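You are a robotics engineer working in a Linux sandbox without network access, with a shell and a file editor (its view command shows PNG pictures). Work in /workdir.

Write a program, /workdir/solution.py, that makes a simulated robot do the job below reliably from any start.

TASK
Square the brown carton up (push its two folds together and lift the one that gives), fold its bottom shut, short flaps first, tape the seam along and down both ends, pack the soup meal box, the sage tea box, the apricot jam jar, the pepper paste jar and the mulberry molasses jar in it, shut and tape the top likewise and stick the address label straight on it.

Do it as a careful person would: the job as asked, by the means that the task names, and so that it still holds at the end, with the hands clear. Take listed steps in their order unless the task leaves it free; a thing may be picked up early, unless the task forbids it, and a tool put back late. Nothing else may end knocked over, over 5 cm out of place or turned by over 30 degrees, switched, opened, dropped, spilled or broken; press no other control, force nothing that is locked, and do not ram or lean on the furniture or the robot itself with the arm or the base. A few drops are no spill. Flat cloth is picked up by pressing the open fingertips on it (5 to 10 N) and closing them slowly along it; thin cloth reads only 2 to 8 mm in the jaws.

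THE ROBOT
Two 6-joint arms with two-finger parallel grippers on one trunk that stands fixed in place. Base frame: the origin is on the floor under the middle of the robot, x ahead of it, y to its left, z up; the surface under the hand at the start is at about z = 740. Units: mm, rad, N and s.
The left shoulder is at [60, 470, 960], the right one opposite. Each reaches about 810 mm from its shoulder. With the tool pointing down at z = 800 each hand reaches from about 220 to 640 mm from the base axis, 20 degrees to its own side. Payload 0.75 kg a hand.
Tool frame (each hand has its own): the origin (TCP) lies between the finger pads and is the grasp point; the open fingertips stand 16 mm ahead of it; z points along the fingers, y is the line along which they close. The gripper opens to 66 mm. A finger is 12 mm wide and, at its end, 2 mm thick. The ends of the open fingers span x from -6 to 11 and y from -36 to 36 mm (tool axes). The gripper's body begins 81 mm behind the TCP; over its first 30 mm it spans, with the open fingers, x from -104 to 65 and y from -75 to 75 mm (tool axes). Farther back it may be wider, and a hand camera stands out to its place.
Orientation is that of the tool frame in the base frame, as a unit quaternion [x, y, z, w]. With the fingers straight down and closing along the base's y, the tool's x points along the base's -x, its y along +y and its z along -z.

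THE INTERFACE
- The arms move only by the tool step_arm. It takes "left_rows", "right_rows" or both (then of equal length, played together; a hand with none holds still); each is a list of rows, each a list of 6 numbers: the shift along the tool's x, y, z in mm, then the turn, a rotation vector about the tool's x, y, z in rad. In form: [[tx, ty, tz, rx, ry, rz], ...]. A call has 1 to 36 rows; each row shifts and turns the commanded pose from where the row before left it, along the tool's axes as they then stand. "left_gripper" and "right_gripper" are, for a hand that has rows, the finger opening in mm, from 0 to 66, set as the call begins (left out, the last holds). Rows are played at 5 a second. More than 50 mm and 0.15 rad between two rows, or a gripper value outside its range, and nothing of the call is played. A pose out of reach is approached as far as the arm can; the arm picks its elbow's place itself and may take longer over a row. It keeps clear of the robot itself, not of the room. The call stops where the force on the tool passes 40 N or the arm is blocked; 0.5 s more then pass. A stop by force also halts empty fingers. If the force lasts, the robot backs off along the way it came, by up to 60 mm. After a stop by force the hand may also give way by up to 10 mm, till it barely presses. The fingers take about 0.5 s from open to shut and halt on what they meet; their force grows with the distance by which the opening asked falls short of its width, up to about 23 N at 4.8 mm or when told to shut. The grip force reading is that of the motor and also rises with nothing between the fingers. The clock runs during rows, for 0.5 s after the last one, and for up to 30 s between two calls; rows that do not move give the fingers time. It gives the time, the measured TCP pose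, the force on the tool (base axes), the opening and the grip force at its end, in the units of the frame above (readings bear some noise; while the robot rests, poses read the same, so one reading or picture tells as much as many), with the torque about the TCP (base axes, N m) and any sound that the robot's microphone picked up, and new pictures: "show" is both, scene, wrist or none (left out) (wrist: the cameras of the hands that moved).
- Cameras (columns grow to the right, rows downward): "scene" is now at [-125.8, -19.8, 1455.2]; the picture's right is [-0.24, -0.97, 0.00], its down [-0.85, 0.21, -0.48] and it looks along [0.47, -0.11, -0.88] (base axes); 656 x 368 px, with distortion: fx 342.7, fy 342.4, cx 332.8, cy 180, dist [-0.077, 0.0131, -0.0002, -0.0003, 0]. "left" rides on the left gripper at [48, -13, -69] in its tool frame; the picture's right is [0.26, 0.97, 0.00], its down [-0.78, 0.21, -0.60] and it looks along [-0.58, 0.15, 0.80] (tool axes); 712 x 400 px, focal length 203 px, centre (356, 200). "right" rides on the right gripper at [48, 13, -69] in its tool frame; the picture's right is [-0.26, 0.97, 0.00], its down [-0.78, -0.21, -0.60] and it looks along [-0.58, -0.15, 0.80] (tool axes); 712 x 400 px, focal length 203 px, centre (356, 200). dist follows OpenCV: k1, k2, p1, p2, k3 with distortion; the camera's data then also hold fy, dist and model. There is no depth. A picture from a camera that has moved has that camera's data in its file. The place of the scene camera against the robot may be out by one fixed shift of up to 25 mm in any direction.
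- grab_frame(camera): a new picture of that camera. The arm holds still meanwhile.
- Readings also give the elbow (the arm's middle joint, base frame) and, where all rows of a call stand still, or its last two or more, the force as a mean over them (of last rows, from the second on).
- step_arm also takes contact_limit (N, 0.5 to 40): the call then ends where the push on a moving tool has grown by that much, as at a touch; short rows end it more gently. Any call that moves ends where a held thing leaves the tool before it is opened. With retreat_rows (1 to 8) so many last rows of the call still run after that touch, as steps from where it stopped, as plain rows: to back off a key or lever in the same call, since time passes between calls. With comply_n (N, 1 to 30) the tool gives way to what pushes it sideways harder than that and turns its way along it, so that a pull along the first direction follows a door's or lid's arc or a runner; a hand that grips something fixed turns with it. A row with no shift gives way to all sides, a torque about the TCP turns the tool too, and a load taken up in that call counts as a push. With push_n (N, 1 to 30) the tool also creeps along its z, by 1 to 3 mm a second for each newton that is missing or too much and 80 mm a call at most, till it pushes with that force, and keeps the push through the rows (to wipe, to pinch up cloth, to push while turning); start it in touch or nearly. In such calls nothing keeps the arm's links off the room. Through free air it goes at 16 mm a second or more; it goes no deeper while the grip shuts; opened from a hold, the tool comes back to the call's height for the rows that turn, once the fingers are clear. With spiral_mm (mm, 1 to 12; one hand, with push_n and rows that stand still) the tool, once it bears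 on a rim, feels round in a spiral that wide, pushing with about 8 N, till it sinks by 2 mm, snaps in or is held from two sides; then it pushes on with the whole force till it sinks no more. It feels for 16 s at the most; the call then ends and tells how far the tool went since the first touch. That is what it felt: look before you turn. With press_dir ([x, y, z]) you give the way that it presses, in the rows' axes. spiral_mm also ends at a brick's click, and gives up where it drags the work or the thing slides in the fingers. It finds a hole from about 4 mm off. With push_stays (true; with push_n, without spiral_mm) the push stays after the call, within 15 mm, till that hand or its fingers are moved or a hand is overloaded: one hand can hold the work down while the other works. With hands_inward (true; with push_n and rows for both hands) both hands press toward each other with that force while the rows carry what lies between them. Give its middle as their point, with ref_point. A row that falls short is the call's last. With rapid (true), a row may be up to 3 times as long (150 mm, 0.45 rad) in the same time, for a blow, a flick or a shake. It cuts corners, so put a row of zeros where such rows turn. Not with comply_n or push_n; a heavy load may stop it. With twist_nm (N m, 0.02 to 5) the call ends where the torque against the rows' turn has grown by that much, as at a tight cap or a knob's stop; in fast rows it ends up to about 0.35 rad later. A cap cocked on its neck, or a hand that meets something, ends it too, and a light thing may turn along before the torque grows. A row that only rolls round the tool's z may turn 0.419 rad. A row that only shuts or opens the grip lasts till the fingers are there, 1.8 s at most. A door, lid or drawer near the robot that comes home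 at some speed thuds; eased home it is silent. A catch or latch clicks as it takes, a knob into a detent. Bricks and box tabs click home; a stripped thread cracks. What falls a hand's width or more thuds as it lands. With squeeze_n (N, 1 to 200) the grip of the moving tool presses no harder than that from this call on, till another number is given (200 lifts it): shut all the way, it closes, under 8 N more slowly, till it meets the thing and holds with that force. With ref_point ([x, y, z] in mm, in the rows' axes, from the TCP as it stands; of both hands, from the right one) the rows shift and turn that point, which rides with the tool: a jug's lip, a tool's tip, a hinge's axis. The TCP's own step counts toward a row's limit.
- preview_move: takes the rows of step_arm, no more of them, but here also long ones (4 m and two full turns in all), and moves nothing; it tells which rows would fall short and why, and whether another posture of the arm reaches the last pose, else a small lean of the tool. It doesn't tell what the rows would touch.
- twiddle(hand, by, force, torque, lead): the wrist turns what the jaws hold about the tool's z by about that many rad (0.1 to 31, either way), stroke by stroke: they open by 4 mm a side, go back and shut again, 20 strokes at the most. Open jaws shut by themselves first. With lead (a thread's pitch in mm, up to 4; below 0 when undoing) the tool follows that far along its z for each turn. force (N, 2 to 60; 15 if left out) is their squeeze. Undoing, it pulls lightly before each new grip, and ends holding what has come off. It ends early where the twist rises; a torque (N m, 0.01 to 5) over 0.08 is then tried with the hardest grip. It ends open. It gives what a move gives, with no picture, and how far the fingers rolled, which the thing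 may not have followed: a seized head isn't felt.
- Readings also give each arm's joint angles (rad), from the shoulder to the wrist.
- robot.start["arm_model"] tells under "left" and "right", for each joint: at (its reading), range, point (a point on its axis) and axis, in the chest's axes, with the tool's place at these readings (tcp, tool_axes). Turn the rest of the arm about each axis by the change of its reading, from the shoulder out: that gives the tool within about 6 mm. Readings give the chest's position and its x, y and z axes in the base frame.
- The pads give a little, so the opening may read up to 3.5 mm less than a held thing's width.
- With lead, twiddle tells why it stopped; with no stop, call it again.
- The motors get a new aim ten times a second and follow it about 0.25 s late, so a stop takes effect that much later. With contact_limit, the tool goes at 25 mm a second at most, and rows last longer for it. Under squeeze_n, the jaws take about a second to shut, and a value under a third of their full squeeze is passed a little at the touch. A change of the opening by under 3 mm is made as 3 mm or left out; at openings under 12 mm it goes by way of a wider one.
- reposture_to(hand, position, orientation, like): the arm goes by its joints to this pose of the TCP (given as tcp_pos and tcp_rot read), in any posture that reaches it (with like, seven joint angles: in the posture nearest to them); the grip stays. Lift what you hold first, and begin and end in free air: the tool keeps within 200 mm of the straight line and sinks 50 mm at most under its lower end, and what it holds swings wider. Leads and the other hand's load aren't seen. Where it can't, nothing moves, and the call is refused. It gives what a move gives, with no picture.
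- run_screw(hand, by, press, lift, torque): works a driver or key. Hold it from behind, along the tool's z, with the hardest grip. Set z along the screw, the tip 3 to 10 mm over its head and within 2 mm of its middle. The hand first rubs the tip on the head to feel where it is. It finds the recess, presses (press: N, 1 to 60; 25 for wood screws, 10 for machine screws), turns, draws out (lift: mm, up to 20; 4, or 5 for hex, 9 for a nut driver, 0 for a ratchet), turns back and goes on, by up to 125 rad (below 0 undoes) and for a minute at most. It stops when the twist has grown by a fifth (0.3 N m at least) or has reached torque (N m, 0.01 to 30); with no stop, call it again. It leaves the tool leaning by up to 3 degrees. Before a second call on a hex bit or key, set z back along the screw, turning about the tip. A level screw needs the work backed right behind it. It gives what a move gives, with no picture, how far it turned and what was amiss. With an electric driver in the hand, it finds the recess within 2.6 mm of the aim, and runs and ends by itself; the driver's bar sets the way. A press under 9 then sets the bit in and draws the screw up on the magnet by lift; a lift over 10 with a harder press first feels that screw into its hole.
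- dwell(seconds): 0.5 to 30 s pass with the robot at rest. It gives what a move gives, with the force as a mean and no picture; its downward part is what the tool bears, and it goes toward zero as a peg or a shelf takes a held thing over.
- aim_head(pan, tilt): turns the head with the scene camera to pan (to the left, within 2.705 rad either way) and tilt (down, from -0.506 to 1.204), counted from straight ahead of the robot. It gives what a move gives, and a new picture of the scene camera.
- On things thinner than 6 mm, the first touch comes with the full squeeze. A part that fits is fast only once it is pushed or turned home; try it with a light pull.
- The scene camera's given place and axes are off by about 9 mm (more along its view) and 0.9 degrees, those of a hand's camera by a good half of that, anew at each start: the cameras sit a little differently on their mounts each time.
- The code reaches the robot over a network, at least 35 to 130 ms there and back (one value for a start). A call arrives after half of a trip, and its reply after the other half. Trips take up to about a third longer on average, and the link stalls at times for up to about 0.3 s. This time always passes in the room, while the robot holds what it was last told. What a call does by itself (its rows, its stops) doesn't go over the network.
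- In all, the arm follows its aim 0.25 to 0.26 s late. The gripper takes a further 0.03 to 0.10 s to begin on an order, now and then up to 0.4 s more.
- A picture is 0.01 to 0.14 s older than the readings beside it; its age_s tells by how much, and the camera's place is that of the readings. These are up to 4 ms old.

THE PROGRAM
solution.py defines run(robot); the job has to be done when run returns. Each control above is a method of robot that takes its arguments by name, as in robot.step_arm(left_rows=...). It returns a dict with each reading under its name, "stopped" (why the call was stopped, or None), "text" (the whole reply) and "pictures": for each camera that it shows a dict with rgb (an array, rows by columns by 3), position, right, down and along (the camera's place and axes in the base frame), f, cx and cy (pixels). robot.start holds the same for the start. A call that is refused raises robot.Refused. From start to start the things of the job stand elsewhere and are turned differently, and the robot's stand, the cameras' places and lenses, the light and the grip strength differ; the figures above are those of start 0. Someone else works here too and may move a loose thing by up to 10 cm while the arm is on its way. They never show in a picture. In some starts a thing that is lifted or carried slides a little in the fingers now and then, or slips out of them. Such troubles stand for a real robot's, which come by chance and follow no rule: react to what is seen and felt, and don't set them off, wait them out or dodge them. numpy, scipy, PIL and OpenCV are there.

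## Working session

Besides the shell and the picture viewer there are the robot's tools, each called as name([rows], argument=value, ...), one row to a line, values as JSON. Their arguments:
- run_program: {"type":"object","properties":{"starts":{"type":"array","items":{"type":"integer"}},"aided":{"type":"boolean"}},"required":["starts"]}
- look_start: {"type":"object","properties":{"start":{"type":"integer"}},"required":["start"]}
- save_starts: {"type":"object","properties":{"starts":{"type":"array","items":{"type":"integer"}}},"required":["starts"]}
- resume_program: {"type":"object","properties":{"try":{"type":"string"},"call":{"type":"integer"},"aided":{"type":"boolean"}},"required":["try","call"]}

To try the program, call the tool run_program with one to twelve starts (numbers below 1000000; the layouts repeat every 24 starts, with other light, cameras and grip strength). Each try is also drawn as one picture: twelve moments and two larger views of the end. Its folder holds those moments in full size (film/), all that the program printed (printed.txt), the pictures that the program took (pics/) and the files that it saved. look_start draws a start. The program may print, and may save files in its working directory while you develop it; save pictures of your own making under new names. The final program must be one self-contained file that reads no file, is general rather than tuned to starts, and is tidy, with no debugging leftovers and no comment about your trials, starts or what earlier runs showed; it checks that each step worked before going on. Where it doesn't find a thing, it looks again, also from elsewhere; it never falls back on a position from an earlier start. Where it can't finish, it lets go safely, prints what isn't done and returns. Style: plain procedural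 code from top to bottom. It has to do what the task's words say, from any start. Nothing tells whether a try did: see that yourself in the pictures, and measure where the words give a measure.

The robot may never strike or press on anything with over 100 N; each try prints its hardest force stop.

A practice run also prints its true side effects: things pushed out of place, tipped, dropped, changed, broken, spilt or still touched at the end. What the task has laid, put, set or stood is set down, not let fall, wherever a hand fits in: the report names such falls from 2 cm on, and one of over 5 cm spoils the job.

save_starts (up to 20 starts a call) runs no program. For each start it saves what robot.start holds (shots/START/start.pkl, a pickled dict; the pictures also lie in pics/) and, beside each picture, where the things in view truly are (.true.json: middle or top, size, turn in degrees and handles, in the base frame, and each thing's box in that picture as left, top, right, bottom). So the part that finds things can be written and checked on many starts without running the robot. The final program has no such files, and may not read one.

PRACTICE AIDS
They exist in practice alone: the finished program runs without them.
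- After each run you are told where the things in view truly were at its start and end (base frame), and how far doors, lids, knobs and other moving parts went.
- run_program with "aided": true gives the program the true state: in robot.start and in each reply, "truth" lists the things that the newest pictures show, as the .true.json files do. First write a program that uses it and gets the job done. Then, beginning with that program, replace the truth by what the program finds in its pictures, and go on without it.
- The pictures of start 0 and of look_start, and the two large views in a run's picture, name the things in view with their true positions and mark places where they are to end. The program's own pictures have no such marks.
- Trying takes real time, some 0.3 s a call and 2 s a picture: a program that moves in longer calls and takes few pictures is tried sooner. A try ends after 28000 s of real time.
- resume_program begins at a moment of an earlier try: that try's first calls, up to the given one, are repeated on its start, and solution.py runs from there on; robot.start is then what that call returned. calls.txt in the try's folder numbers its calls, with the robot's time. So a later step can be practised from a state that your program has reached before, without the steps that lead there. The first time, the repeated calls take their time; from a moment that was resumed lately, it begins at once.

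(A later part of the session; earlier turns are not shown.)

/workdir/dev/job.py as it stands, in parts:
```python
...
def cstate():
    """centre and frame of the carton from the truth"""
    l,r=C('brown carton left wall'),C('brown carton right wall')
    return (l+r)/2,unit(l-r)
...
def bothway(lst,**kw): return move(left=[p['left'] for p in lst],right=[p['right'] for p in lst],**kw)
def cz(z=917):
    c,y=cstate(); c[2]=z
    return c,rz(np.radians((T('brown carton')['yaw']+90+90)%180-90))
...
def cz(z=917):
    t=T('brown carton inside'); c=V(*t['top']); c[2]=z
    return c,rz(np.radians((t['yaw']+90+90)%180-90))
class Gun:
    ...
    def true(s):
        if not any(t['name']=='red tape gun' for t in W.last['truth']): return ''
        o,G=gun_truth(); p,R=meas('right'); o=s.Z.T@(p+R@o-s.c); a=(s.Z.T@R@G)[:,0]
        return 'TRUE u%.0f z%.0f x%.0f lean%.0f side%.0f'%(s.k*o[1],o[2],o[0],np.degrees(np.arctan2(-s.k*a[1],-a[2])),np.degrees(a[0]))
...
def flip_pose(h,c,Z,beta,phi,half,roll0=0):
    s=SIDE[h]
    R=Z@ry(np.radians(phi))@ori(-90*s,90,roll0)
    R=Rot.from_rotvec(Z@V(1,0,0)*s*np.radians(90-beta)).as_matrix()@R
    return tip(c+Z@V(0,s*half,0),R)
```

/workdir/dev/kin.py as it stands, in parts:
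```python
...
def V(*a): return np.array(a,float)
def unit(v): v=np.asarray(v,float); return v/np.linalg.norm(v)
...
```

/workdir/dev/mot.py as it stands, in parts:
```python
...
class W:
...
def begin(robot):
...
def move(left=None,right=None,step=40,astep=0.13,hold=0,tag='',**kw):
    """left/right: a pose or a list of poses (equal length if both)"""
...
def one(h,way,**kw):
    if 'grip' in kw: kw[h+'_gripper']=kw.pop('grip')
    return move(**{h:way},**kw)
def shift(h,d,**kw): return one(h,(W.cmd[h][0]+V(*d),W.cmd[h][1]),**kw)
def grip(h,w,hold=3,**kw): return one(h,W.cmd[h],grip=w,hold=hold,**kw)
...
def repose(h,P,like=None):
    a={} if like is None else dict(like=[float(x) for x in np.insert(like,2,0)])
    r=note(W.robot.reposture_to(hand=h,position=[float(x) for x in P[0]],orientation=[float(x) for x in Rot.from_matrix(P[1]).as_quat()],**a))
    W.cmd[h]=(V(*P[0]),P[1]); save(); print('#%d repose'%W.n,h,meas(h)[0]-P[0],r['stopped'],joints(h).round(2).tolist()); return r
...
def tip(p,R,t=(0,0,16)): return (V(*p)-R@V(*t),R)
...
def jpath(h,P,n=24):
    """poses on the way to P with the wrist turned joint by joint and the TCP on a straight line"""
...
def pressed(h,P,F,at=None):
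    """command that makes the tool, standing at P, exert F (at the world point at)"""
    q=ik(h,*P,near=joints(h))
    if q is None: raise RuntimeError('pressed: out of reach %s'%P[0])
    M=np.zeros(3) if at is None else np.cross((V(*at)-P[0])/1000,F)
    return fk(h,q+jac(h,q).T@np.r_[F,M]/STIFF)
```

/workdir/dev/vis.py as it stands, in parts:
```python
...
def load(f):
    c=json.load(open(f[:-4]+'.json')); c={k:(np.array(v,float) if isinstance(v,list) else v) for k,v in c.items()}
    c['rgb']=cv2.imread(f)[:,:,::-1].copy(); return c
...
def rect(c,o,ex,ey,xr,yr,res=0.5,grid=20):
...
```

```bash
cd /workdir; cat > solution.py <<'E'
import sys; sys.path.insert(0,'/workdir/dev')
from job import *
def run(robot):
    begin(robot)
    one('right',(V(300,-420,1100),ori(0,0)))
    for roll in (0,90,180):
        P=(V(300,-120,1040),ori(-80,75,roll))
        one('left',jpath('left',P),grip=56,show='scene')
E
python3 dry.py 062 106 | tail -15
```

```text
dry run ok
```

run_program(starts=[0], aided=true)

```text
start 0: the program ran to its end; ended at 25 s after 5 calls; force stops 0; side effects: none; picture: runs/071_start0/film.png
truly, at the start (base frame, mm): brown carton middle [395.0, -225.0, 742.0], turned -90.0 degrees; soup meal box middle [424.0, 32.0, 754.0], turned -46.0 degrees; brown carton inside top [350.0, -225.0, 818.0], turned -90.0 degrees; sage tea box middle [385.0, 181.0, 753.0], turned 118.0 degrees; apricot jam jar middle [268.0, 204.0, 770.0], turned 156.0 degrees; pepper paste jar middle [531.0, 94.0, 770.0], turned 77.0 degrees; mulberry molasses jar middle [290.0, 120.0, 770.0], turned -90.0 degrees; address label middle [520.0, -15.0, 815.0], turned -90.0 degrees; brown carton left bottom flap middle [310.0, -190.0, 748.0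], turned to 0.0 degrees (shut 90.0, open 0.0); brown carton left wall middle [395.0, -190.0, 748.0], turned to 2.0 degrees (shut 90.0, open 0.0); brown carton front bottom flap middle [306.0, -225.0, 742.0], turned to 0.0 degrees (shut 90.0, open 0.0); brown carton left top flap middle [480.0, -190.0, 748.0], turned to 0.0 degrees (shut 90.0, open 0.0); brown carton front top flap middle [484.0, -225.0, 742.0], turned to 0.0 degrees (shut 90.0, open 0.0); label feeder middle [546.0, -15.0, 777.0], turned -90.0 degrees; brown carton back bottom flap middle [306.0, -375.0, 751.0], turned to 0.0 degrees (shut 90.0, open 0.0); brown carton back wall middle [395.0, -375.0, 751.0], turned to 178.0 degrees (shut 90.0, open 0.0)
truly, at the end (base frame, mm): brown carton middle [395.0, -225.0, 742.0], turned -90.0 degrees; soup meal box middle [424.0, 32.0, 754.0], turned -46.0 degrees; brown carton inside top [350.0, -225.0, 818.0], turned -90.0 degrees; sage tea box middle [385.0, 181.0, 753.0], turned 118.0 degrees; apricot jam jar middle [268.0, 204.0, 770.0], turned 156.0 degrees; pepper paste jar middle [531.0, 94.0, 770.0], turned 77.0 degrees; mulberry molasses jar middle [290.0, 120.0, 770.0], turned -90.0 degrees; address label middle [520.0, -15.0, 815.0], turned -90.0 degrees; brown carton left bottom flap middle [310.0, -190.0, 748.0], turned to 0.0 degrees (shut 90.0, open 0.0); brown carton front bottom flap middle [306.0, -225.0, 742.0], turned to 0.0 degrees (shut 90.0, open 0.0); brown carton left wall middle [395.0, -190.0, 748.0], turned to 2.0 degrees (shut 90.0, open 0.0); brown carton left top flap middle [480.0, -190.0, 748.0], turned to 0.0 degrees (shut 90.0, open 0.0); brown carton back bottom flap middle [306.0, -375.0, 751.0], turned to 0.0 degrees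 (shut 90.0, open 0.0); brown carton back wall middle [395.0, -375.0, 751.0], turned to 178.0 degrees (shut 90.0, open 0.0); brown carton front top flap middle [484.0, -225.0, 742.0], turned to 0.0 degrees (shut 90.0, open 0.0); label feeder middle [546.0, -15.0, 777.0], turned -90.0 degrees
truly, parts that move: brown carton left bottom flap turns from 90 (shut) to 0 (open) degrees: 0 at the start, 0 to 0 on the way, 0 at the end; brown carton left wall turns from 90 (shut) to 0 (open) degrees: 2 at the start, 2 to 2 on the way, 2 at the end; brown carton front bottom flap turns from 90 (shut) to 0 (open) degrees: 0 at the start, 0 to 0 on the way, 0 at the end; brown carton left top flap turns from 90 (shut) to 0 (open) degrees: 0 at the start, 0 to 0 on the way, 0 at the end; brown carton front top flap turns from 90 (shut) to 0 (open) degrees: 0 at the start, 0 to 0 on the way, 0 at the end; brown carton back bottom flap turns from 90 (shut) to 0 (open) degrees: 0 at the start, 0 to 0 on the way, 0 at the end; brown carton back wall turns from 90 (shut) to 0 (open) degrees: 178 at the start, 178 to 178 on the way, 178 at the end; brown carton back top flap turns from 90 (shut) to 0 (open) degrees: 0 at the start, 0 to 0 on the way, 0 at the end
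#1  r [ 302 -419 1101] e[2 1 1] [1 0 0] F[4 1 3] w66 
#2  l [ 303 -120 1048] e[3 0 8] [-1  0  0] F[ 1 -1  2] w56 C[395, -225, 742] y-90 t0 backwall=178 leftwall=2
#3  l [ 302 -119 1042] e[2 1 2] [ 0 -1  0] F[-1  2  1] w56 
#4  l [ 302 -119 1040] e[2 1 0] [ 0 -1  0] F[-1  3  0] w56 C[395, -225, 742] y-90 t0 backwall=178 leftwall=2
#5  l [ 302 -119 1041] e[2 1 1] [0 0 1] F[0 0 2] w56 C[395, -225, 742] y-90 t0 backwall=178 leftwall=2
```

```bash
cd /workdir; cat > tmp/t.py <<'E'
import sys; sys.path.insert(0,'/workdir/dev')
from vis import *
ims=[]
for n,ax in ((2,1),(4,0),(5,1)):
    c=load('runs/071_start0/im/%03ds.png'%n); r=json.load(open('runs/071_start0/im/%03d.true'%n))['read']
    p=V(*r['left_tcp_pos']); R=Rot.from_quat(r['left_tcp_rot']).as_matrix()
    print(R.T@unit(c['position']-p))
    im=rect(c,p,R[:,ax],-R[:,2],(-130,130),(-40,260),res=0.55); ims.append(np.clip((im/255.)**0.55*255,0,255).astype(np.uint8))
cv2.imwrite('tmp/m.png',np.hstack(ims))
E
python3 tmp/t.py
```

```text
[-0.6 -0.7 -0.4]
[-0.7  0.6 -0.5]
[ 0.6  0.7 -0.5]
```

View /workdir/tmp/m.png

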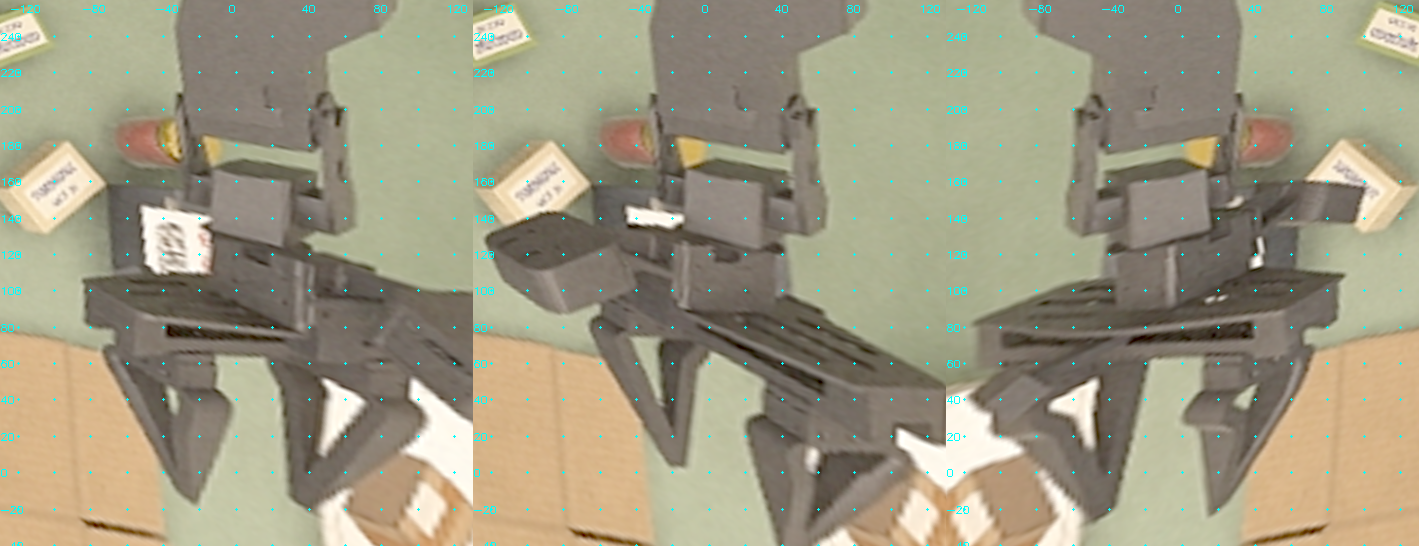

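```bash
cd /workdir; for r in 028 030 031 039 040 042 046; do echo "== $r"; tail -n +4 runs/$r*/solution.py; done; grep -v '^resumed' runs/028*/printed.txt | cut -c1-200
```

```text
== 028
    begin(robot)
    H=V(*T('brown carton back bottom flap')['pivot']); Z=rz(np.radians(-8)); H=H+Z@V(0,15,0)
    def at(H,Z,a,back=35): 
        R=Z@ry(np.radians(a))@ori(10,90,-90); return H-R[:,2]*back,R
    shift('right',[0,-30,80])
    one('right',jpath('right',at(H+V(0,0,60),Z,25,130)),grip=66,show='scene')
    one('right',at(H,Z,25,115),show='both')
    one('right',at(H,Z,25,35),step=15,show='both')
    grip('right',0,hold=4,show='both')
    I=np.eye(3)
    one('right',[at(H+V(20,0,40),Z,35),at(V(350,-200,980),I,55)],step=15,show='scene')
    one('right',[at(V(400,-190,1000),I,80),at(V(435,-190,985),I,100)],step=15,show='scene')
    one('right',[at(V(435,-190,940),I,100)],step=10,show='scene')
    one('right',[at(V(435,-190,912),I,90)],step=6,show='scene')
    grip('right',66,show='both')
    shift('right',[0,-40,80],show='scene')
    shift('right',[-60,-200,0],show='scene')
== 030
    begin(robot)
    one('right',(W.cmd['right'][0]+V(0,20,-14),ori(10,90,-90).copy().T.T if 0 else ry(np.radians(95))@ori(10,90,-90)),step=5,show='scene')
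    t=T('brown carton back bottom flap'); B=V(*t['pivot']); print(B,t['axis'])
    H=B+V(-73,110,-4); print(H,T('brown carton left bottom flap')['pivot'])
    def at(a,r=60,pitch=45,out=0,dx=25):
        t=np.radians(a)
        return tip(H+V(dx,-r*np.sin(t)+out,r*np.cos(t)+3*np.sin(t)),ori(-90,pitch,180))
    def L(lst,**kw): return one('left',[at(*a) for a in lst],**kw)
    one('left',jpath('left',at(0,110,45,80)),grip=0)
    L([(0,62,45,40)],show='scene')
    for a in (0,15,30,45): L([(a,62,45,0)],step=6,show='scene')
    L([(a,58,45,0) for a in (60,75)],step=8,show='scene')
    L([(a,55,40,0) for a in (90,97)],step=8,show='both')
    L([(a,55,40,0) for a in (75,50,25)]+[(0,62,45,25)],step=10,show='scene')
    wait(5); snap()
== 031
    begin(robot)
    grip('right',66); shift('right',[0,-30,75]); shift('right',[-60,-200,0],show='scene')
    Hs={h:C('brown carton %s wall'%h)*V(1,1,0)+V(0,-2*SIDE[h],913) for h in SIDE}; print(Hs)
    E={'left':V(6,7,0),'right':V(2,0,3)}
    def at(h,a,r=60,pitch=45,out=0):
        s=SIDE[h]; t=np.radians(a)
        return tip(Hs[h]-E[h]+V(0,-s*r*np.sin(t)+s*out,r*np.cos(t)+3*np.sin(t)),ori(-90*s,pitch,180))
    def two(lst,**kw): return move(left=[at('left',*a) for a in lst],right=[at('right',*a) for a in lst],**kw)
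    move(left=at('left',0,80,45,50),right=jpath('right',at('right',0,80,45,50)),left_gripper=60,right_gripper=60)
    two([(0,62,45,25)],show='scene')
    two([(a,62,45,6) for a in (0,15)],step=8,show='scene')
    two([(a,62,45,4) for a in (30,)],step=8,show='scene')
    two([(a,58,45,2) for a in (45,60)],step=8,show='scene')
    two([(a,55,40,0) for a in (75,90,95)],step=8,show='both')
    two([(a,55,40,0) for a in (75,50,25)]+[(0,62,45,25)],step=10,show='scene')
    wait(5); snap()
== 039
    begin(robot)
    c=V(363,-196,913)
    E={'left':V(4,0,8),'right':V(-4,10,2)}
    def at(h,x,r,z,g=0,e=30,w=66):
        s=SIDE[h]; R=ori(-90*s,90-e,-s*g)
        d=R[:,1]*s
        return tip(c-E[h]+V(x,s*(110-r),z)-d*w/2,R)
    def two(lst,**kw): return move(left=[at('left',*a) for a in lst],right=[at('right',*a) for a in lst],**kw)
    move(left=(W.cmd['left'][0]+V(0,40,40),W.cmd['left'][1]),right=(W.cmd['right'][0]+V(0,-40,40),W.cmd['right'][1]))
    move(left=jpath('left',at('left',-30,-40,80)),right=jpath('right',at('right',-30,-40,80)),left_gripper=66,right_gripper=66)
    two([(-30,-20,55),(-30,25,50),(-30,40,25),(-30,42,0)],step=10,show='scene')
    two([(-30,42,0,30),(-28,42,0,55),(-24,42,1,75,28),(-18,42,2,90,25)],astep=0.09,show='scene')
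    two([(-18,42,2,90,25,42)],step=3,left_gripper=42,right_gripper=42,show='scene')
    two([(-18,42,2,90,25,42)],step=3,show='scene')
    one('right',at('right',-18,42,6,90,25,42),grip=54)
    one('right',[at('right',-18,-30,40,90,25,42),at('right',-18,-60,90,90,25,42)],step=15,show='scene')
    c=cstate()[0]; c[2]=913
    def sw(x,z,y=-15): return tip(c+V(x,y,z),ori(90,30,0))
    one('right',jpath('right',sw(72,120,-40)),grip=66)
    one('right',[sw(72,60)],step=15,show='scene')
    one('right',[sw(30,60)],step=8,show='scene')
    one('right',[sw(5,55),sw(-4,42)],step=8,show='scene')
    one('right',[sw(-2,30)],step=8,show='both')
    shift('left',[0,80,36],step=12,show='scene')
    one('right',[sw(0,-6)],step=6,show='both')
== 040
    begin(robot)
    c=cstate()[0]; c[2]=917; print(c)
    def bk(a,r=58,out=0,dz=0,y=-15):
        t=np.radians(a); return tip(c+V(75-r*np.sin(t)+(5+out)*np.cos(t),y,r*np.cos(t)+(5+out)*np.sin(t)+dz),ori(90,30,0))
    one('right',jpath('right',bk(0,58,25,70)),grip=0)
    one('right',[bk(0,58,25),bk(0),bk(20),bk(40)],step=10,show='scene')
    one('right',[bk(60),bk(75),bk(90),bk(100)],step=8,show='scene')
    p,R=W.cmd['left']
    one('left',(p+V(0,0,14),R),grip=66,hold=2)
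    shift('left',[0,85,40],step=15,show='scene')
    c=cstate()[0]; c[2]=917; print(c)
    def hold(x,z,y=70): return tip(c+V(x,y,z),ori(-90,60,0))
    one('left',jpath('left',hold(-35,95,120)))
    one('left',[hold(-35,80),hold(-25,50),hold(-12,25),hold(-3,-12)],step=10,show='both')
    shift('right',[0,-60,100],show='scene')
== 042
    begin(robot)
    c,Z=cz()
    def arc(s,a,r=58,out=0,dz=0,y=0):
        t=np.radians(a); return tip(c+Z@V(s*(75-r*np.sin(t)+(5+out)*np.cos(t)),y,r*np.cos(t)+(5+out)*np.sin(t)+dz),ori(90,30,0) if s>0 else ori(-70,50,0))
    shift('left',[0,30,50])
    one('left',jpath('left',arc(-1,30,58,35,20,40)),grip=0,show='scene')
    one('left',[arc(-1,a,y=35) for a in (30,50,70)],step=8,show='scene')
    one('left',[arc(-1,a,y=35) for a in (90,112)],step=8,show='both')
    wait(20)
    move(right=[arc(1,a,y=-25) for a in(70,40)]+[arc(1,40,58,40,40,-100)],left=[arc(-1,a,y=25) for a in (70,40)]+[arc(-1,40,58,20,40,60)],step=15,show='scene')
    c,Z=cz()
    def hold(x,z,y=70): return tip(c+Z@V(x,y,z),Z@ori(-90,55,0))
    one('left',jpath('left',hold(0,85)),grip=56,show='scene')
    one('left',[hold(-3,-18)],step=10,show='both')
== 046
    begin(robot); W.nogun=False
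    W.truth.setdefault('red tape gun',dict(name='red tape gun',centre=[414,-606,769],handles=[[325,-639,769]],yaw=10,tilt=0))
    shift('left',[-30,120,30])
    c,Z=cz(); R=Z@ori(90,45)
    one('right',[tip(c+Z@V(0,-170,80),R),tip(c+Z@V(0,-140,-85),R)],grip=66)
    one('right',tip(c+Z@V(0,-114,-85)+V(10,72,0),R),step=8,show='scene')
    shift('right',Z@V(0,-40,0)); shift('right',[0,-30,200])
    c,Z=cz(); c=c+V(20,70,0)*W.dry
    one('left',jpath('left',sidehold(c,Z,-15,25,85)),grip=30,show='scene')
    one('left',sidehold(c,Z,-15,22,20),step=8,show='scene')
    one('left',sidehold(c,Z,-15,15,-12),step=8,show='both')
    takegun()
    one('right',(V(380,-330,1230),ori(0,35)),step=25,astep=.06,show='both')
    W.memo['gun']=gun_truth(); print(W.memo['gun'][0],W.memo['gun'][1]*100); wait(0.5)
#43  r [ 356 -338 1029] e[ 0  3 -4] [1 1 0] F[ 0  0 -3] w66 
#44  r [ 171 -210 1006] e[4 4 2] [ 1  0 -1] F[0 1 2] w66 C[339, -187, 742] y-98 t0 backwall=106 frontB=1 leftwall=73 rightwall=73
#45  r [ 182 -209  943] e[1 4 6] [1 0 0] F[-1  0  2] w66 C[339, -187, 742] y-98 t0 backwall=106 frontB=1 leftwall=73 rightwall=73
#46  r [ 256 -205  910] e[3 5 6] [1 0 0] F[-1  1  2] w66 C[344, -189, 742] y-96 t0 backwall=107 frontB=1 leftwall=72 rightwall=72
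#47  r [ 257 -206  909] e[3 4 5] [ 0 -1  0] F[-2 -1  2] w4 C[348, -180, 745] y-99 t3 backB=-15 backwall=113 frontB=1 leftwall=66 rightwall=66
#48  r [ 330 -207 1004] e[ 0 -1 -5] [0 0 0] F[ 0  0 -4] w2 C[291, -160, 831] y-91 t47 backB=-6 backwall=115 frontB=1 leftwall=64 rightwall=64
#49  r [ 442 -198 1019] e[ 1 -2  0] [ 0  0 -1] F[-8 -4 -4] w2 C[287, -160, 928] y-91 t94 backB=-4 backwall=110 frontB=1 leftwall=69 rightwall=69
#50  r [ 445 -196  980] e[4 0 6] [ 0  0 -1] F[1 1 1] w2 C[291, -157, 887] y-91 t94 backB=-4 backwall=110 frontB=1 leftwall=69 rightwall=69
#51  r [ 447 -198  967] e[12 -2 20] [ 2 -2 -1] F[ 4  0 16] w3 C[301, -159, 875] y-92 t94 backB=3 backwall=110 frontB=1 leftwall=69 rightwall=69
#52  r [ 447 -198  967] e[12 -2 21] [ 2 -2 -1] F[-2 -1  1] w66 C[290, -158, 866] y-92 t90 backB=-1 backwall=110 frontB=1 leftwall=69 rightwall=69
#53  r [ 435 -232 1018] e[ 0  4 -8] [0 2 0] F[ 0  1 -3] w66 C[290, -158, 866] y-92 t90 backB=-1 backwall=110 frontB=1 leftwall=69 rightwall=69
#54  r [ 378 -432 1026] e[3 4 0] [1 0 0] F[5 0 2] w66 C[290, -158, 866] y-92 t90 backB=-1 frontB=1 frontT=1 leftwall=69 rightwall=69
```

```bash
cd /workdir; cat > tmp/t.py <<'E'
import json,glob,numpy as np,cv2
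im=np.full((4*330,3*500,3),255,np.uint8)
for s in range(12):
    T={}
    for f in glob.glob('shots/%d/pics/*.true.json'%s):
        for t in json.load(open(f))['things']: T[t['name']]=t
    o=np.array([500*(s%3),330*(s//3)]); k=0.42
    px=lambda p:tuple(int(v) for v in o+np.array([(420-p[1])*k,(760-p[0])*k]))
    def box(c,a,b,yaw,col):
        y=np.radians(yaw); u=np.array([np.cos(y),np.sin(y)]); v=np.array([-u[1],u[0]]); c=np.array(c[:2])
        cv2.polylines(im,[np.array([px(c+i*u*a/2+j*v*b/2) for i,j in((1,1),(1,-1),(-1,-1),(-1,1))])],True,col,1)
    for y in range(-600,401,200): cv2.line(im,px((200,y)),px((700,y)),(225,225,225)); cv2.putText(im,str(y),px((150,y+30)),0,.35,(0,0,0))
    for x in range(200,701,100): cv2.line(im,px((x,400)),px((x,-700)),(225,225,225))
    for h in (470,-470): cv2.ellipse(im,px((60,h)),(int(595*k),)*2,0,270 if h>0 else 180,360 if h>0 else 270,(200,200,255))
    cv2.putText(im,str(s),px((720,400)),0,.6,(0,0,0))
    for n,t in T.items():
        c=t.get('centre')
        if 'jar' in n: cv2.circle(im,px(c),int(26*k),(0,0,200),1); cv2.putText(im,n[0],px(np.array(c[:2])+[-10,10]),0,.35,(0,0,0))
        elif 'box' in n: box(c,52,85,t['yaw'],(0,150,0)); cv2.putText(im,n[:2],px(np.array(c[:2])+[-10,18]),0,.35,(0,0,0))
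        elif n=='label feeder': box(c,120,118,t['yaw'],(0,0,0))
        elif n=='address label': box(c,76,114,t['yaw'],(200,0,0))
        elif n=='red tape gun': box(c,290,110,10,(0,0,255))
        elif n=='brown carton':
            y=np.radians(t['yaw']); box(np.array(c[:2])+75*np.array([np.cos(y),np.sin(y)]),370,253,t['yaw'],(0,100,180))
cv2.imwrite('tmp/m.png',im)
E
python3 tmp/t.py
```

```text
(no output)
```

View /workdir/tmp/m.png

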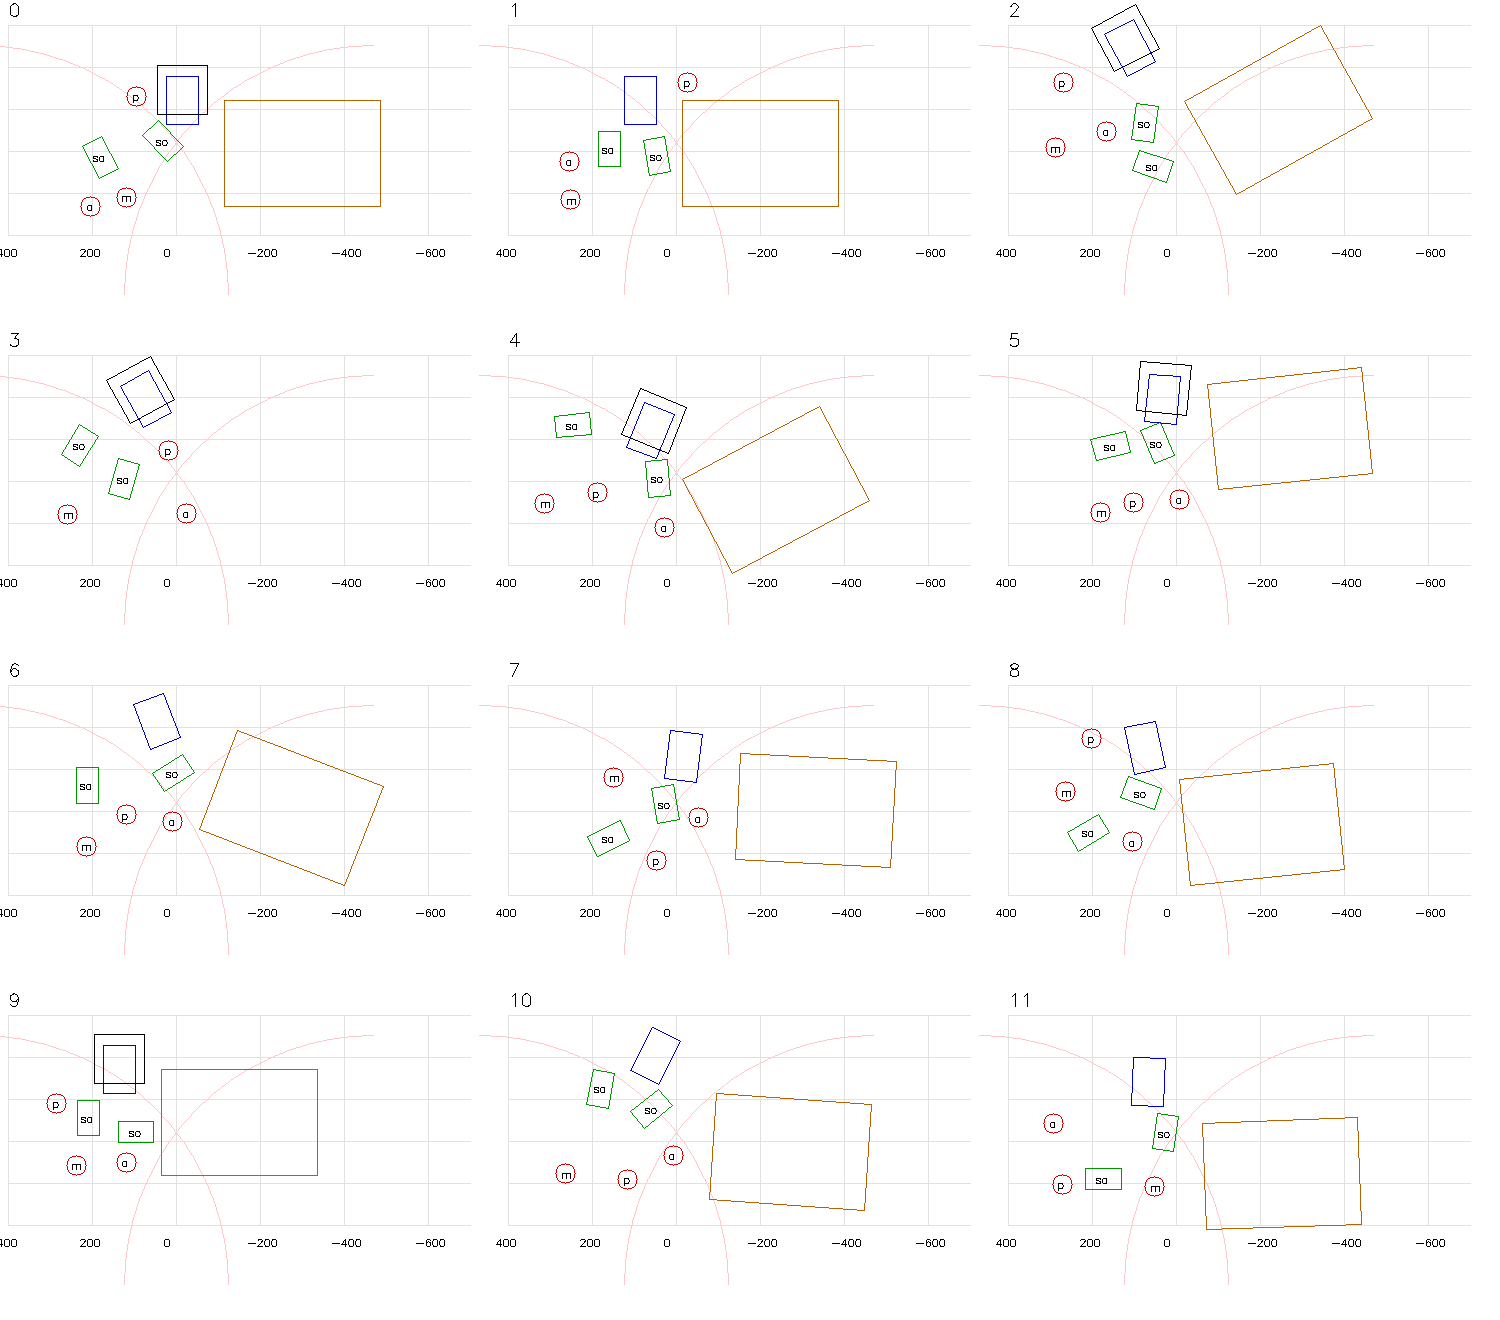

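```bash
cd /workdir; cat >> dev/job.py <<'E'
def rollover(xe=400,ye=-190):
    c,Z=cz(888); G=c+Z@V(-48,0,0); y0=np.arctan2(Z[1,0],Z[0,0])
    def P(G,psi,F,half=113.5,yaw=y0,b=84):
        Y=rz(yaw); return {h:pressed(h,flip_pose(h,G,Y,b,35+psi,half,0),Y@V(0,-SIDE[h]*F,0)) for h in SIDE}
    for h in SIDE: one(h,jpath(h,P(G+V(0,0,130),0,0,170,b=60)[h]),grip=36)
    bothway([P(G,0,0,145)],step=20)
    bothway([P(G,0,0),P(G,0,12)],step=5,show='scene')
    way=[]
    for psi in range(0,91,10):
        t=np.radians(psi); k=np.sin(t)
        way.append(P(V(*(G[:2]*(1-k)+V(xe,ye)*k),740+25+148*np.cos(t)+126*np.sin(t)),psi,12,yaw=y0*(1-k)))
    bothway(way[:5],step=10,astep=.07,show='scene'); bothway(way[5:],step=10,astep=.07,show='scene')
    E=V(xe,ye,860)
    bothway([P(E,90,12,yaw=0)],step=6,show='scene')
    bothway([P(E,90,0,yaw=0),P(E,90,0,150,yaw=0)],step=6)
    bothway([P(E+V(0,0,140),90,0,190,yaw=0,b=60)],show='scene')
def standup(H,Z,to,zh):
    def at(H,Z,a,back=35):
        R=Z@ry(np.radians(a))@ori(10,90,-90); return H-R[:,2]*back,R
    one('right',jpath('right',at(H+V(0,0,80),Z,25,140)),grip=66)
    one('right',at(H,Z,25,115))
    one('right',at(H,Z,25,35),step=15,show='scene')
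    grip('right',0,hold=4,show='scene')
    I=np.eye(3); E=V(to[0]+77,to[1],zh)
    one('right',[at(H+V(20,0,40),Z,35),at(V(E[0]-70,E[1],970),I,55),at(V(E[0]-25,E[1],max(960,zh+75)),I,80),at(E+V(0,0,50),I,96)],step=15,show='scene')
    one('right',[at(E+V(0,0,20),I,96),at(E+V(0,0,-2),I,92)],step=6,show='scene')
    grip('right',66)
    shift('right',[0,-20,90],show='scene')
def topframe():
    c,y=cstate(); c[2]=841; y=y*np.sign(y[1])
    return c,rz(np.arctan2(-y[0],y[1]))
def flaparc(c,Z,side,a,r,R,along=0):
    """side: unit vector from the middle to the wall; a: the flap's angle inward from upright"""
    n=V(*side,0); t=np.radians(a); half=112 if side[1] else 77
    return tip(c+Z@(n*(half-r*np.sin(t))+V(0,0,r*np.cos(t)-(3 if side[1] else 0))+V(abs(n[1]),abs(n[0]),0)*along),Z@R)
E
cat > solution.py <<'E'
import sys; sys.path.insert(0,'/workdir/dev')
from job import *
def run(robot):
    begin(robot)
    rollover()
    one('left',jpath('left',(V(300,150,1080),ori(-40,20))))
    if W.dry: standup(V(328,-190,895),np.eye(3),(350,-185),841); return
    t=max((T('brown carton %s top flap'%n) for n in ('front','back')),key=lambda t:t['centre'][2])
    y=cstate()[1]; y=y*np.sign(y[1])
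    standup(V(*t['pivot']),rz(np.arctan2(-y[0],y[1])),(350,-185),841)
E
python3 dry.py 062 106 | tail -15
```

```text
dry run ok
```

resume_program(try="062_start0", call=168, aided=true)

```text
start 0: the program ran to its end; ended at 460 s after 19 calls; force stops 0; side effects: none; picture: runs/072_start0/film.png
truly, at the start (base frame, mm): brown carton middle [395.0, -225.0, 742.0], turned -90.0 degrees; soup meal box middle [424.0, 32.0, 754.0], turned -46.0 degrees; brown carton inside top [350.0, -225.0, 818.0], turned -90.0 degrees; sage tea box middle [385.0, 181.0, 753.0], turned 118.0 degrees; apricot jam jar middle [268.0, 204.0, 770.0], turned 156.0 degrees; pepper paste jar middle [531.0, 94.0, 770.0], turned 77.0 degrees; mulberry molasses jar middle [290.0, 120.0, 770.0], turned -90.0 degrees; address label middle [520.0, -15.0, 815.0], turned -90.0 degrees; brown carton left bottom flap middle [310.0, -190.0, 748.0], turned to 0.0 degrees (shut 90.0, open 0.0); brown carton left wall middle [395.0, -190.0, 748.0], turned to 2.0 degrees (shut 90.0, open 0.0); brown carton front bottom flap middle [306.0, -225.0, 742.0], turned to 0.0 degrees (shut 90.0, open 0.0); brown carton left top flap middle [480.0, -190.0, 748.0], turned to 0.0 degrees (shut 90.0, open 0.0); brown carton front top flap middle [484.0, -225.0, 742.0], turned to 0.0 degrees (shut 90.0, open 0.0); label feeder middle [546.0, -15.0, 777.0], turned -90.0 degrees; brown carton back bottom flap middle [306.0, -375.0, 751.0], turned to 0.0 degrees (shut 90.0, open 0.0); brown carton back wall middle [395.0, -375.0, 751.0], turned to 178.0 degrees (shut 90.0, open 0.0)
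truly, at the end (base frame, mm): brown carton middle [424.0, -181.0, 792.0], turned -91.0 degrees; soup meal box middle [447.0, 15.0, 754.0], turned -43.0 degrees; brown carton inside top [346.0, -179.0, 749.0], turned -91.0 degrees; sage tea box middle [385.0, 181.0, 753.0], turned 118.0 degrees; apricot jam jar middle [268.0, 204.0, 770.0], turned 156.0 degrees; pepper paste jar middle [531.0, 94.0, 770.0], turned 77.0 degrees; mulberry molasses jar middle [291.0, 307.0, 770.0], turned -91.0 degrees; address label middle [520.0, -15.0, 815.0], turned -90.0 degrees; brown carton front top flap middle [426.0, -181.0, 881.0], turned to -1.9 degrees (shut 90.0, open 0.0); brown carton right top flap middle [346.0, -294.0, 878.0], turned to 0.6 degrees (shut 90.0, open 0.0); brown carton back top flap middle [272.0, -184.0, 883.0], turned to 1.0 degrees (shut 90.0, open 0.0); brown carton left top flap middle [350.0, -70.0, 878.0], turned to -0.7 degrees (shut 90.0, open 0.0); brown carton right wall middle [344.0, -294.0, 793.0], turned to 87.4 degrees (shut 90.0, open 0.0); brown carton front bottom flap middle [385.0, -180.0, 742.0], turned to 90.1 degrees (shut 90.0, open 0.0); brown carton back wall middle [270.0, -184.0, 795.0], turned to 92.6 degrees (shut 90.0, open 0.0); brown carton left wall middle [349.0, -71.0, 793.0], turned to 87.4 degrees (shut 90.0, open 0.0)
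truly, parts that move: brown carton left bottom flap turns from 90 (shut) to 0 (open) degrees: 0 at the start, 0 to 89.9 on the way, 89.7 at the end; brown carton left wall turns from 90 (shut) to 0 (open) degrees: 2 at the start, 2 to 87.5 on the way, 87.4 at the end; brown carton front bottom flap turns from 90 (shut) to 0 (open) degrees: 0 at the start, 0 to 90.2 on the way, 90.1 at the end; brown carton left top flap turns from 90 (shut) to 0 (open) degrees: 0 at the start, -1.1 to 0 on the way, -0.7 at the end; brown carton front top flap turns from 90 (shut) to 0 (open) degrees: 0 at the start, -16 to 2.9 on the way, -1.9 at the end; brown carton back bottom flap turns from 90 (shut) to 0 (open) degrees: 0 at the start, 0 to 89.4 on the way, 89.3 at the end; brown carton back wall turns from 90 (shut) to 0 (open) degrees: 178 at the start, 92.5 to 178 on the way, 92.6 at the end; brown carton right wall turns from 90 (shut) to 0 (open) degrees: 87.5 at the start, 87.4 to 87.5 on the way, 87.4 at the end
[ 231 -328  904] e[-1 -5 14] [-3  1  0] F[-3 -2  3] w36 right hand out of reach, approached as far as the arm can: row 7 (row 7: the arm would meet the robot's body; short by 14.0 mm and 0.052 rad) 
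#110  l [321 -42 893] e[32 19 -1] [0 0 3] F[ 0 21  3] w36 r [ 242 -298  902] e[ 3 -8 12] [-3  1 -2] F[ -7 -16   4] w35 C[254, -166, 867] y-106 t90 backB=89 frontB=90 leftB=89 leftT=-1 leftwall=87 rightB=89 rightwall=87
#111  l [372 -48 940] e[ 28  22 -24] [2 1 3] F[-1 18 -7] w35 r [ 344 -314  974] e[  7 -13  13] [-3  0 -3] F[ -6 -15   2] w35 C[325, -185, 940] y-96 t121 backB=89 frontB=90 leftB=89 leftT=-1 leftwall=87 rightwall=87
#112  l [392 -64 897] e[17 14 -2] [0 0 1] F[-8 19  5] w36 r [ 402 -327  907] e[ 10 -24  14] [-2  0 -4] F[ -1 -14   4] w36 C[374, -195, 908] y-91 t173 backB=89 backwall=92 frontB=90 leftB=89 leftwall=87
#113  l [396 -69 890] e[20  9 22] [-2  0  2] F[-5 17 13] w35 r [ 407 -335  881] e[ 15 -31  19] [-2  0 -6] F[  1 -18   8] w37 C[378, -203, 896] y-90 t180 backB=89 backwall=92 frontB=90 leftB=89 leftwall=87 rightwall=87
#114  l [400 -34 880] e[  0 -10  18] [-2 -1  0] F[ 2 -2  6] w37 r [ 398 -358  876] e[-2 -2 15] [-2  1  0] F[-4  1  2] w36 
#115  l [397  11 998] e[ -3  -3 -10] [0 1 0] F[-1  0 -4] w36 r [ 398 -392 1016] e[-2  2  8] [-2  2  0] F[ 0  0 -3] w36 C[376, -192, 895] y-91 t180 backB=89 frontB=90 leftB=89 leftwall=87 rightwall=87
#116  l [ 301  150 1078] e[ 1  0 -2] [-1  0  1] F[ 5 -5  2] w36 
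#117  r [ 242 -309  977] e[ 0 -2 11] [-3  1 -1] F[2 4 1] w66 
#118  r [ 200 -210 1040] e[0 1 7] [-3  0 -1] F[-1  5  0] w66 
#119  r [ 220 -212  952] e[-2 -3 10] [-3  0  0] F[-1  1  3] w66 
#120  r [ 290 -205  917] e[-4 -9  7] [-3  0  0] F[-2 -4  2] w66 C[382, -192, 895] y-91 t180 backB=89 backT=1 backwall=92 frontB=90 leftB=89 leftwall=87
#121  r [ 291 -202  920] e[-2 -6 10] [-3  0  0] F[-2 -2  2] w4 C[391, -188, 897] y-90 t178 backB=89 backT=1 backwall=92 frontB=90 frontT=-16 leftB=89 leftwall=87
#122  r [ 426 -196  928] e[-5 -5  3] [-4  1  0] F[-7 -4 -3] w2 C[419, -183, 820] y-92 t89 backT=1 backwall=92 frontB=90 frontT=-4 leftwall=87 rightB=89 rightwall=87
#123  r [ 436 -195  899] e[ 7 -4 25] [-1 -1 -1] F[ 4  0 20] w3 C[428, -181, 792] y-91 t84 backT=1 backwall=92 frontB=90 frontT=2 leftB=89 leftwall=87 rightwall=87
#124  r [ 429 -199  881] e[ 0 -8  7] [-3  0  0] F[2 1 2] w66 
#125  r [ 423 -210  957] e[-5  1 -7] [-4  2  0] F[ 0  1 -4] w66 C[424, -181, 792] y-91 t89 backT=1 backwall=92 frontB=90 frontT=-1 leftwall=87 rightB=89 rightwall=87
```

```bash
cd /workdir; cat > solution.py <<'E'
import sys; sys.path.insert(0,'/workdir/dev')
from job import *
def run(robot):
    begin(robot)
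    c,Z=topframe()
    def S(a,r): return {h:flaparc(c,Z,(0,SIDE[h]),a,r,ori(-90*SIDE[h],25)) for h in SIDE}
    up=lambda P,d:{h:(P[h][0]+V(0,0,d),P[h][1]) for h in P}
    P=up(S(25,60),70)
    repose('right',P['right']); one('left',jpath('left',P['left']))
    bothway([P],left_gripper=0,right_gripper=0,hold=2)
    bothway([S(25,58)],step=15,show='scene')
    bothway([S(a,52) for a in range(10,-51,-15)],step=10,show='scene')
    bothway([S(a,52) for a in range(-65,-96,-15)],step=10,show='scene')
    bothway([S(a,54) for a in (-70,-45,-20)]+[up(S(0,60),70)],step=15,show='scene')
    def L(a,r): return {h:flaparc(c,Z,(-SIDE[h],0),a,r,ori(-90*SIDE[h],35),SIDE[h]*15) for h in SIDE}
    bothway([up(L(22,60),60)])
    bothway([L(22,58)],step=15,show='scene')
    bothway([L(a,52) for a in range(10,-51,-15)],step=10,show='scene')
    bothway([L(a,52) for a in (-65,-80,-90)],step=10,show='scene')
    bothway([L(a,54) for a in (-70,-45,-20)]+[up(L(0,60),70)],step=15,show='scene')
    move(left=(V(300,150,1080),ori(-40,20)),right=(V(330,-450,1080),ori(40,20)),show='scene')
E
python3 dry.py 072 125 | tail -15; tail -1 runs/072*/calls.txt
```

```text
dry run ok
187 459.8 s step_arm
```

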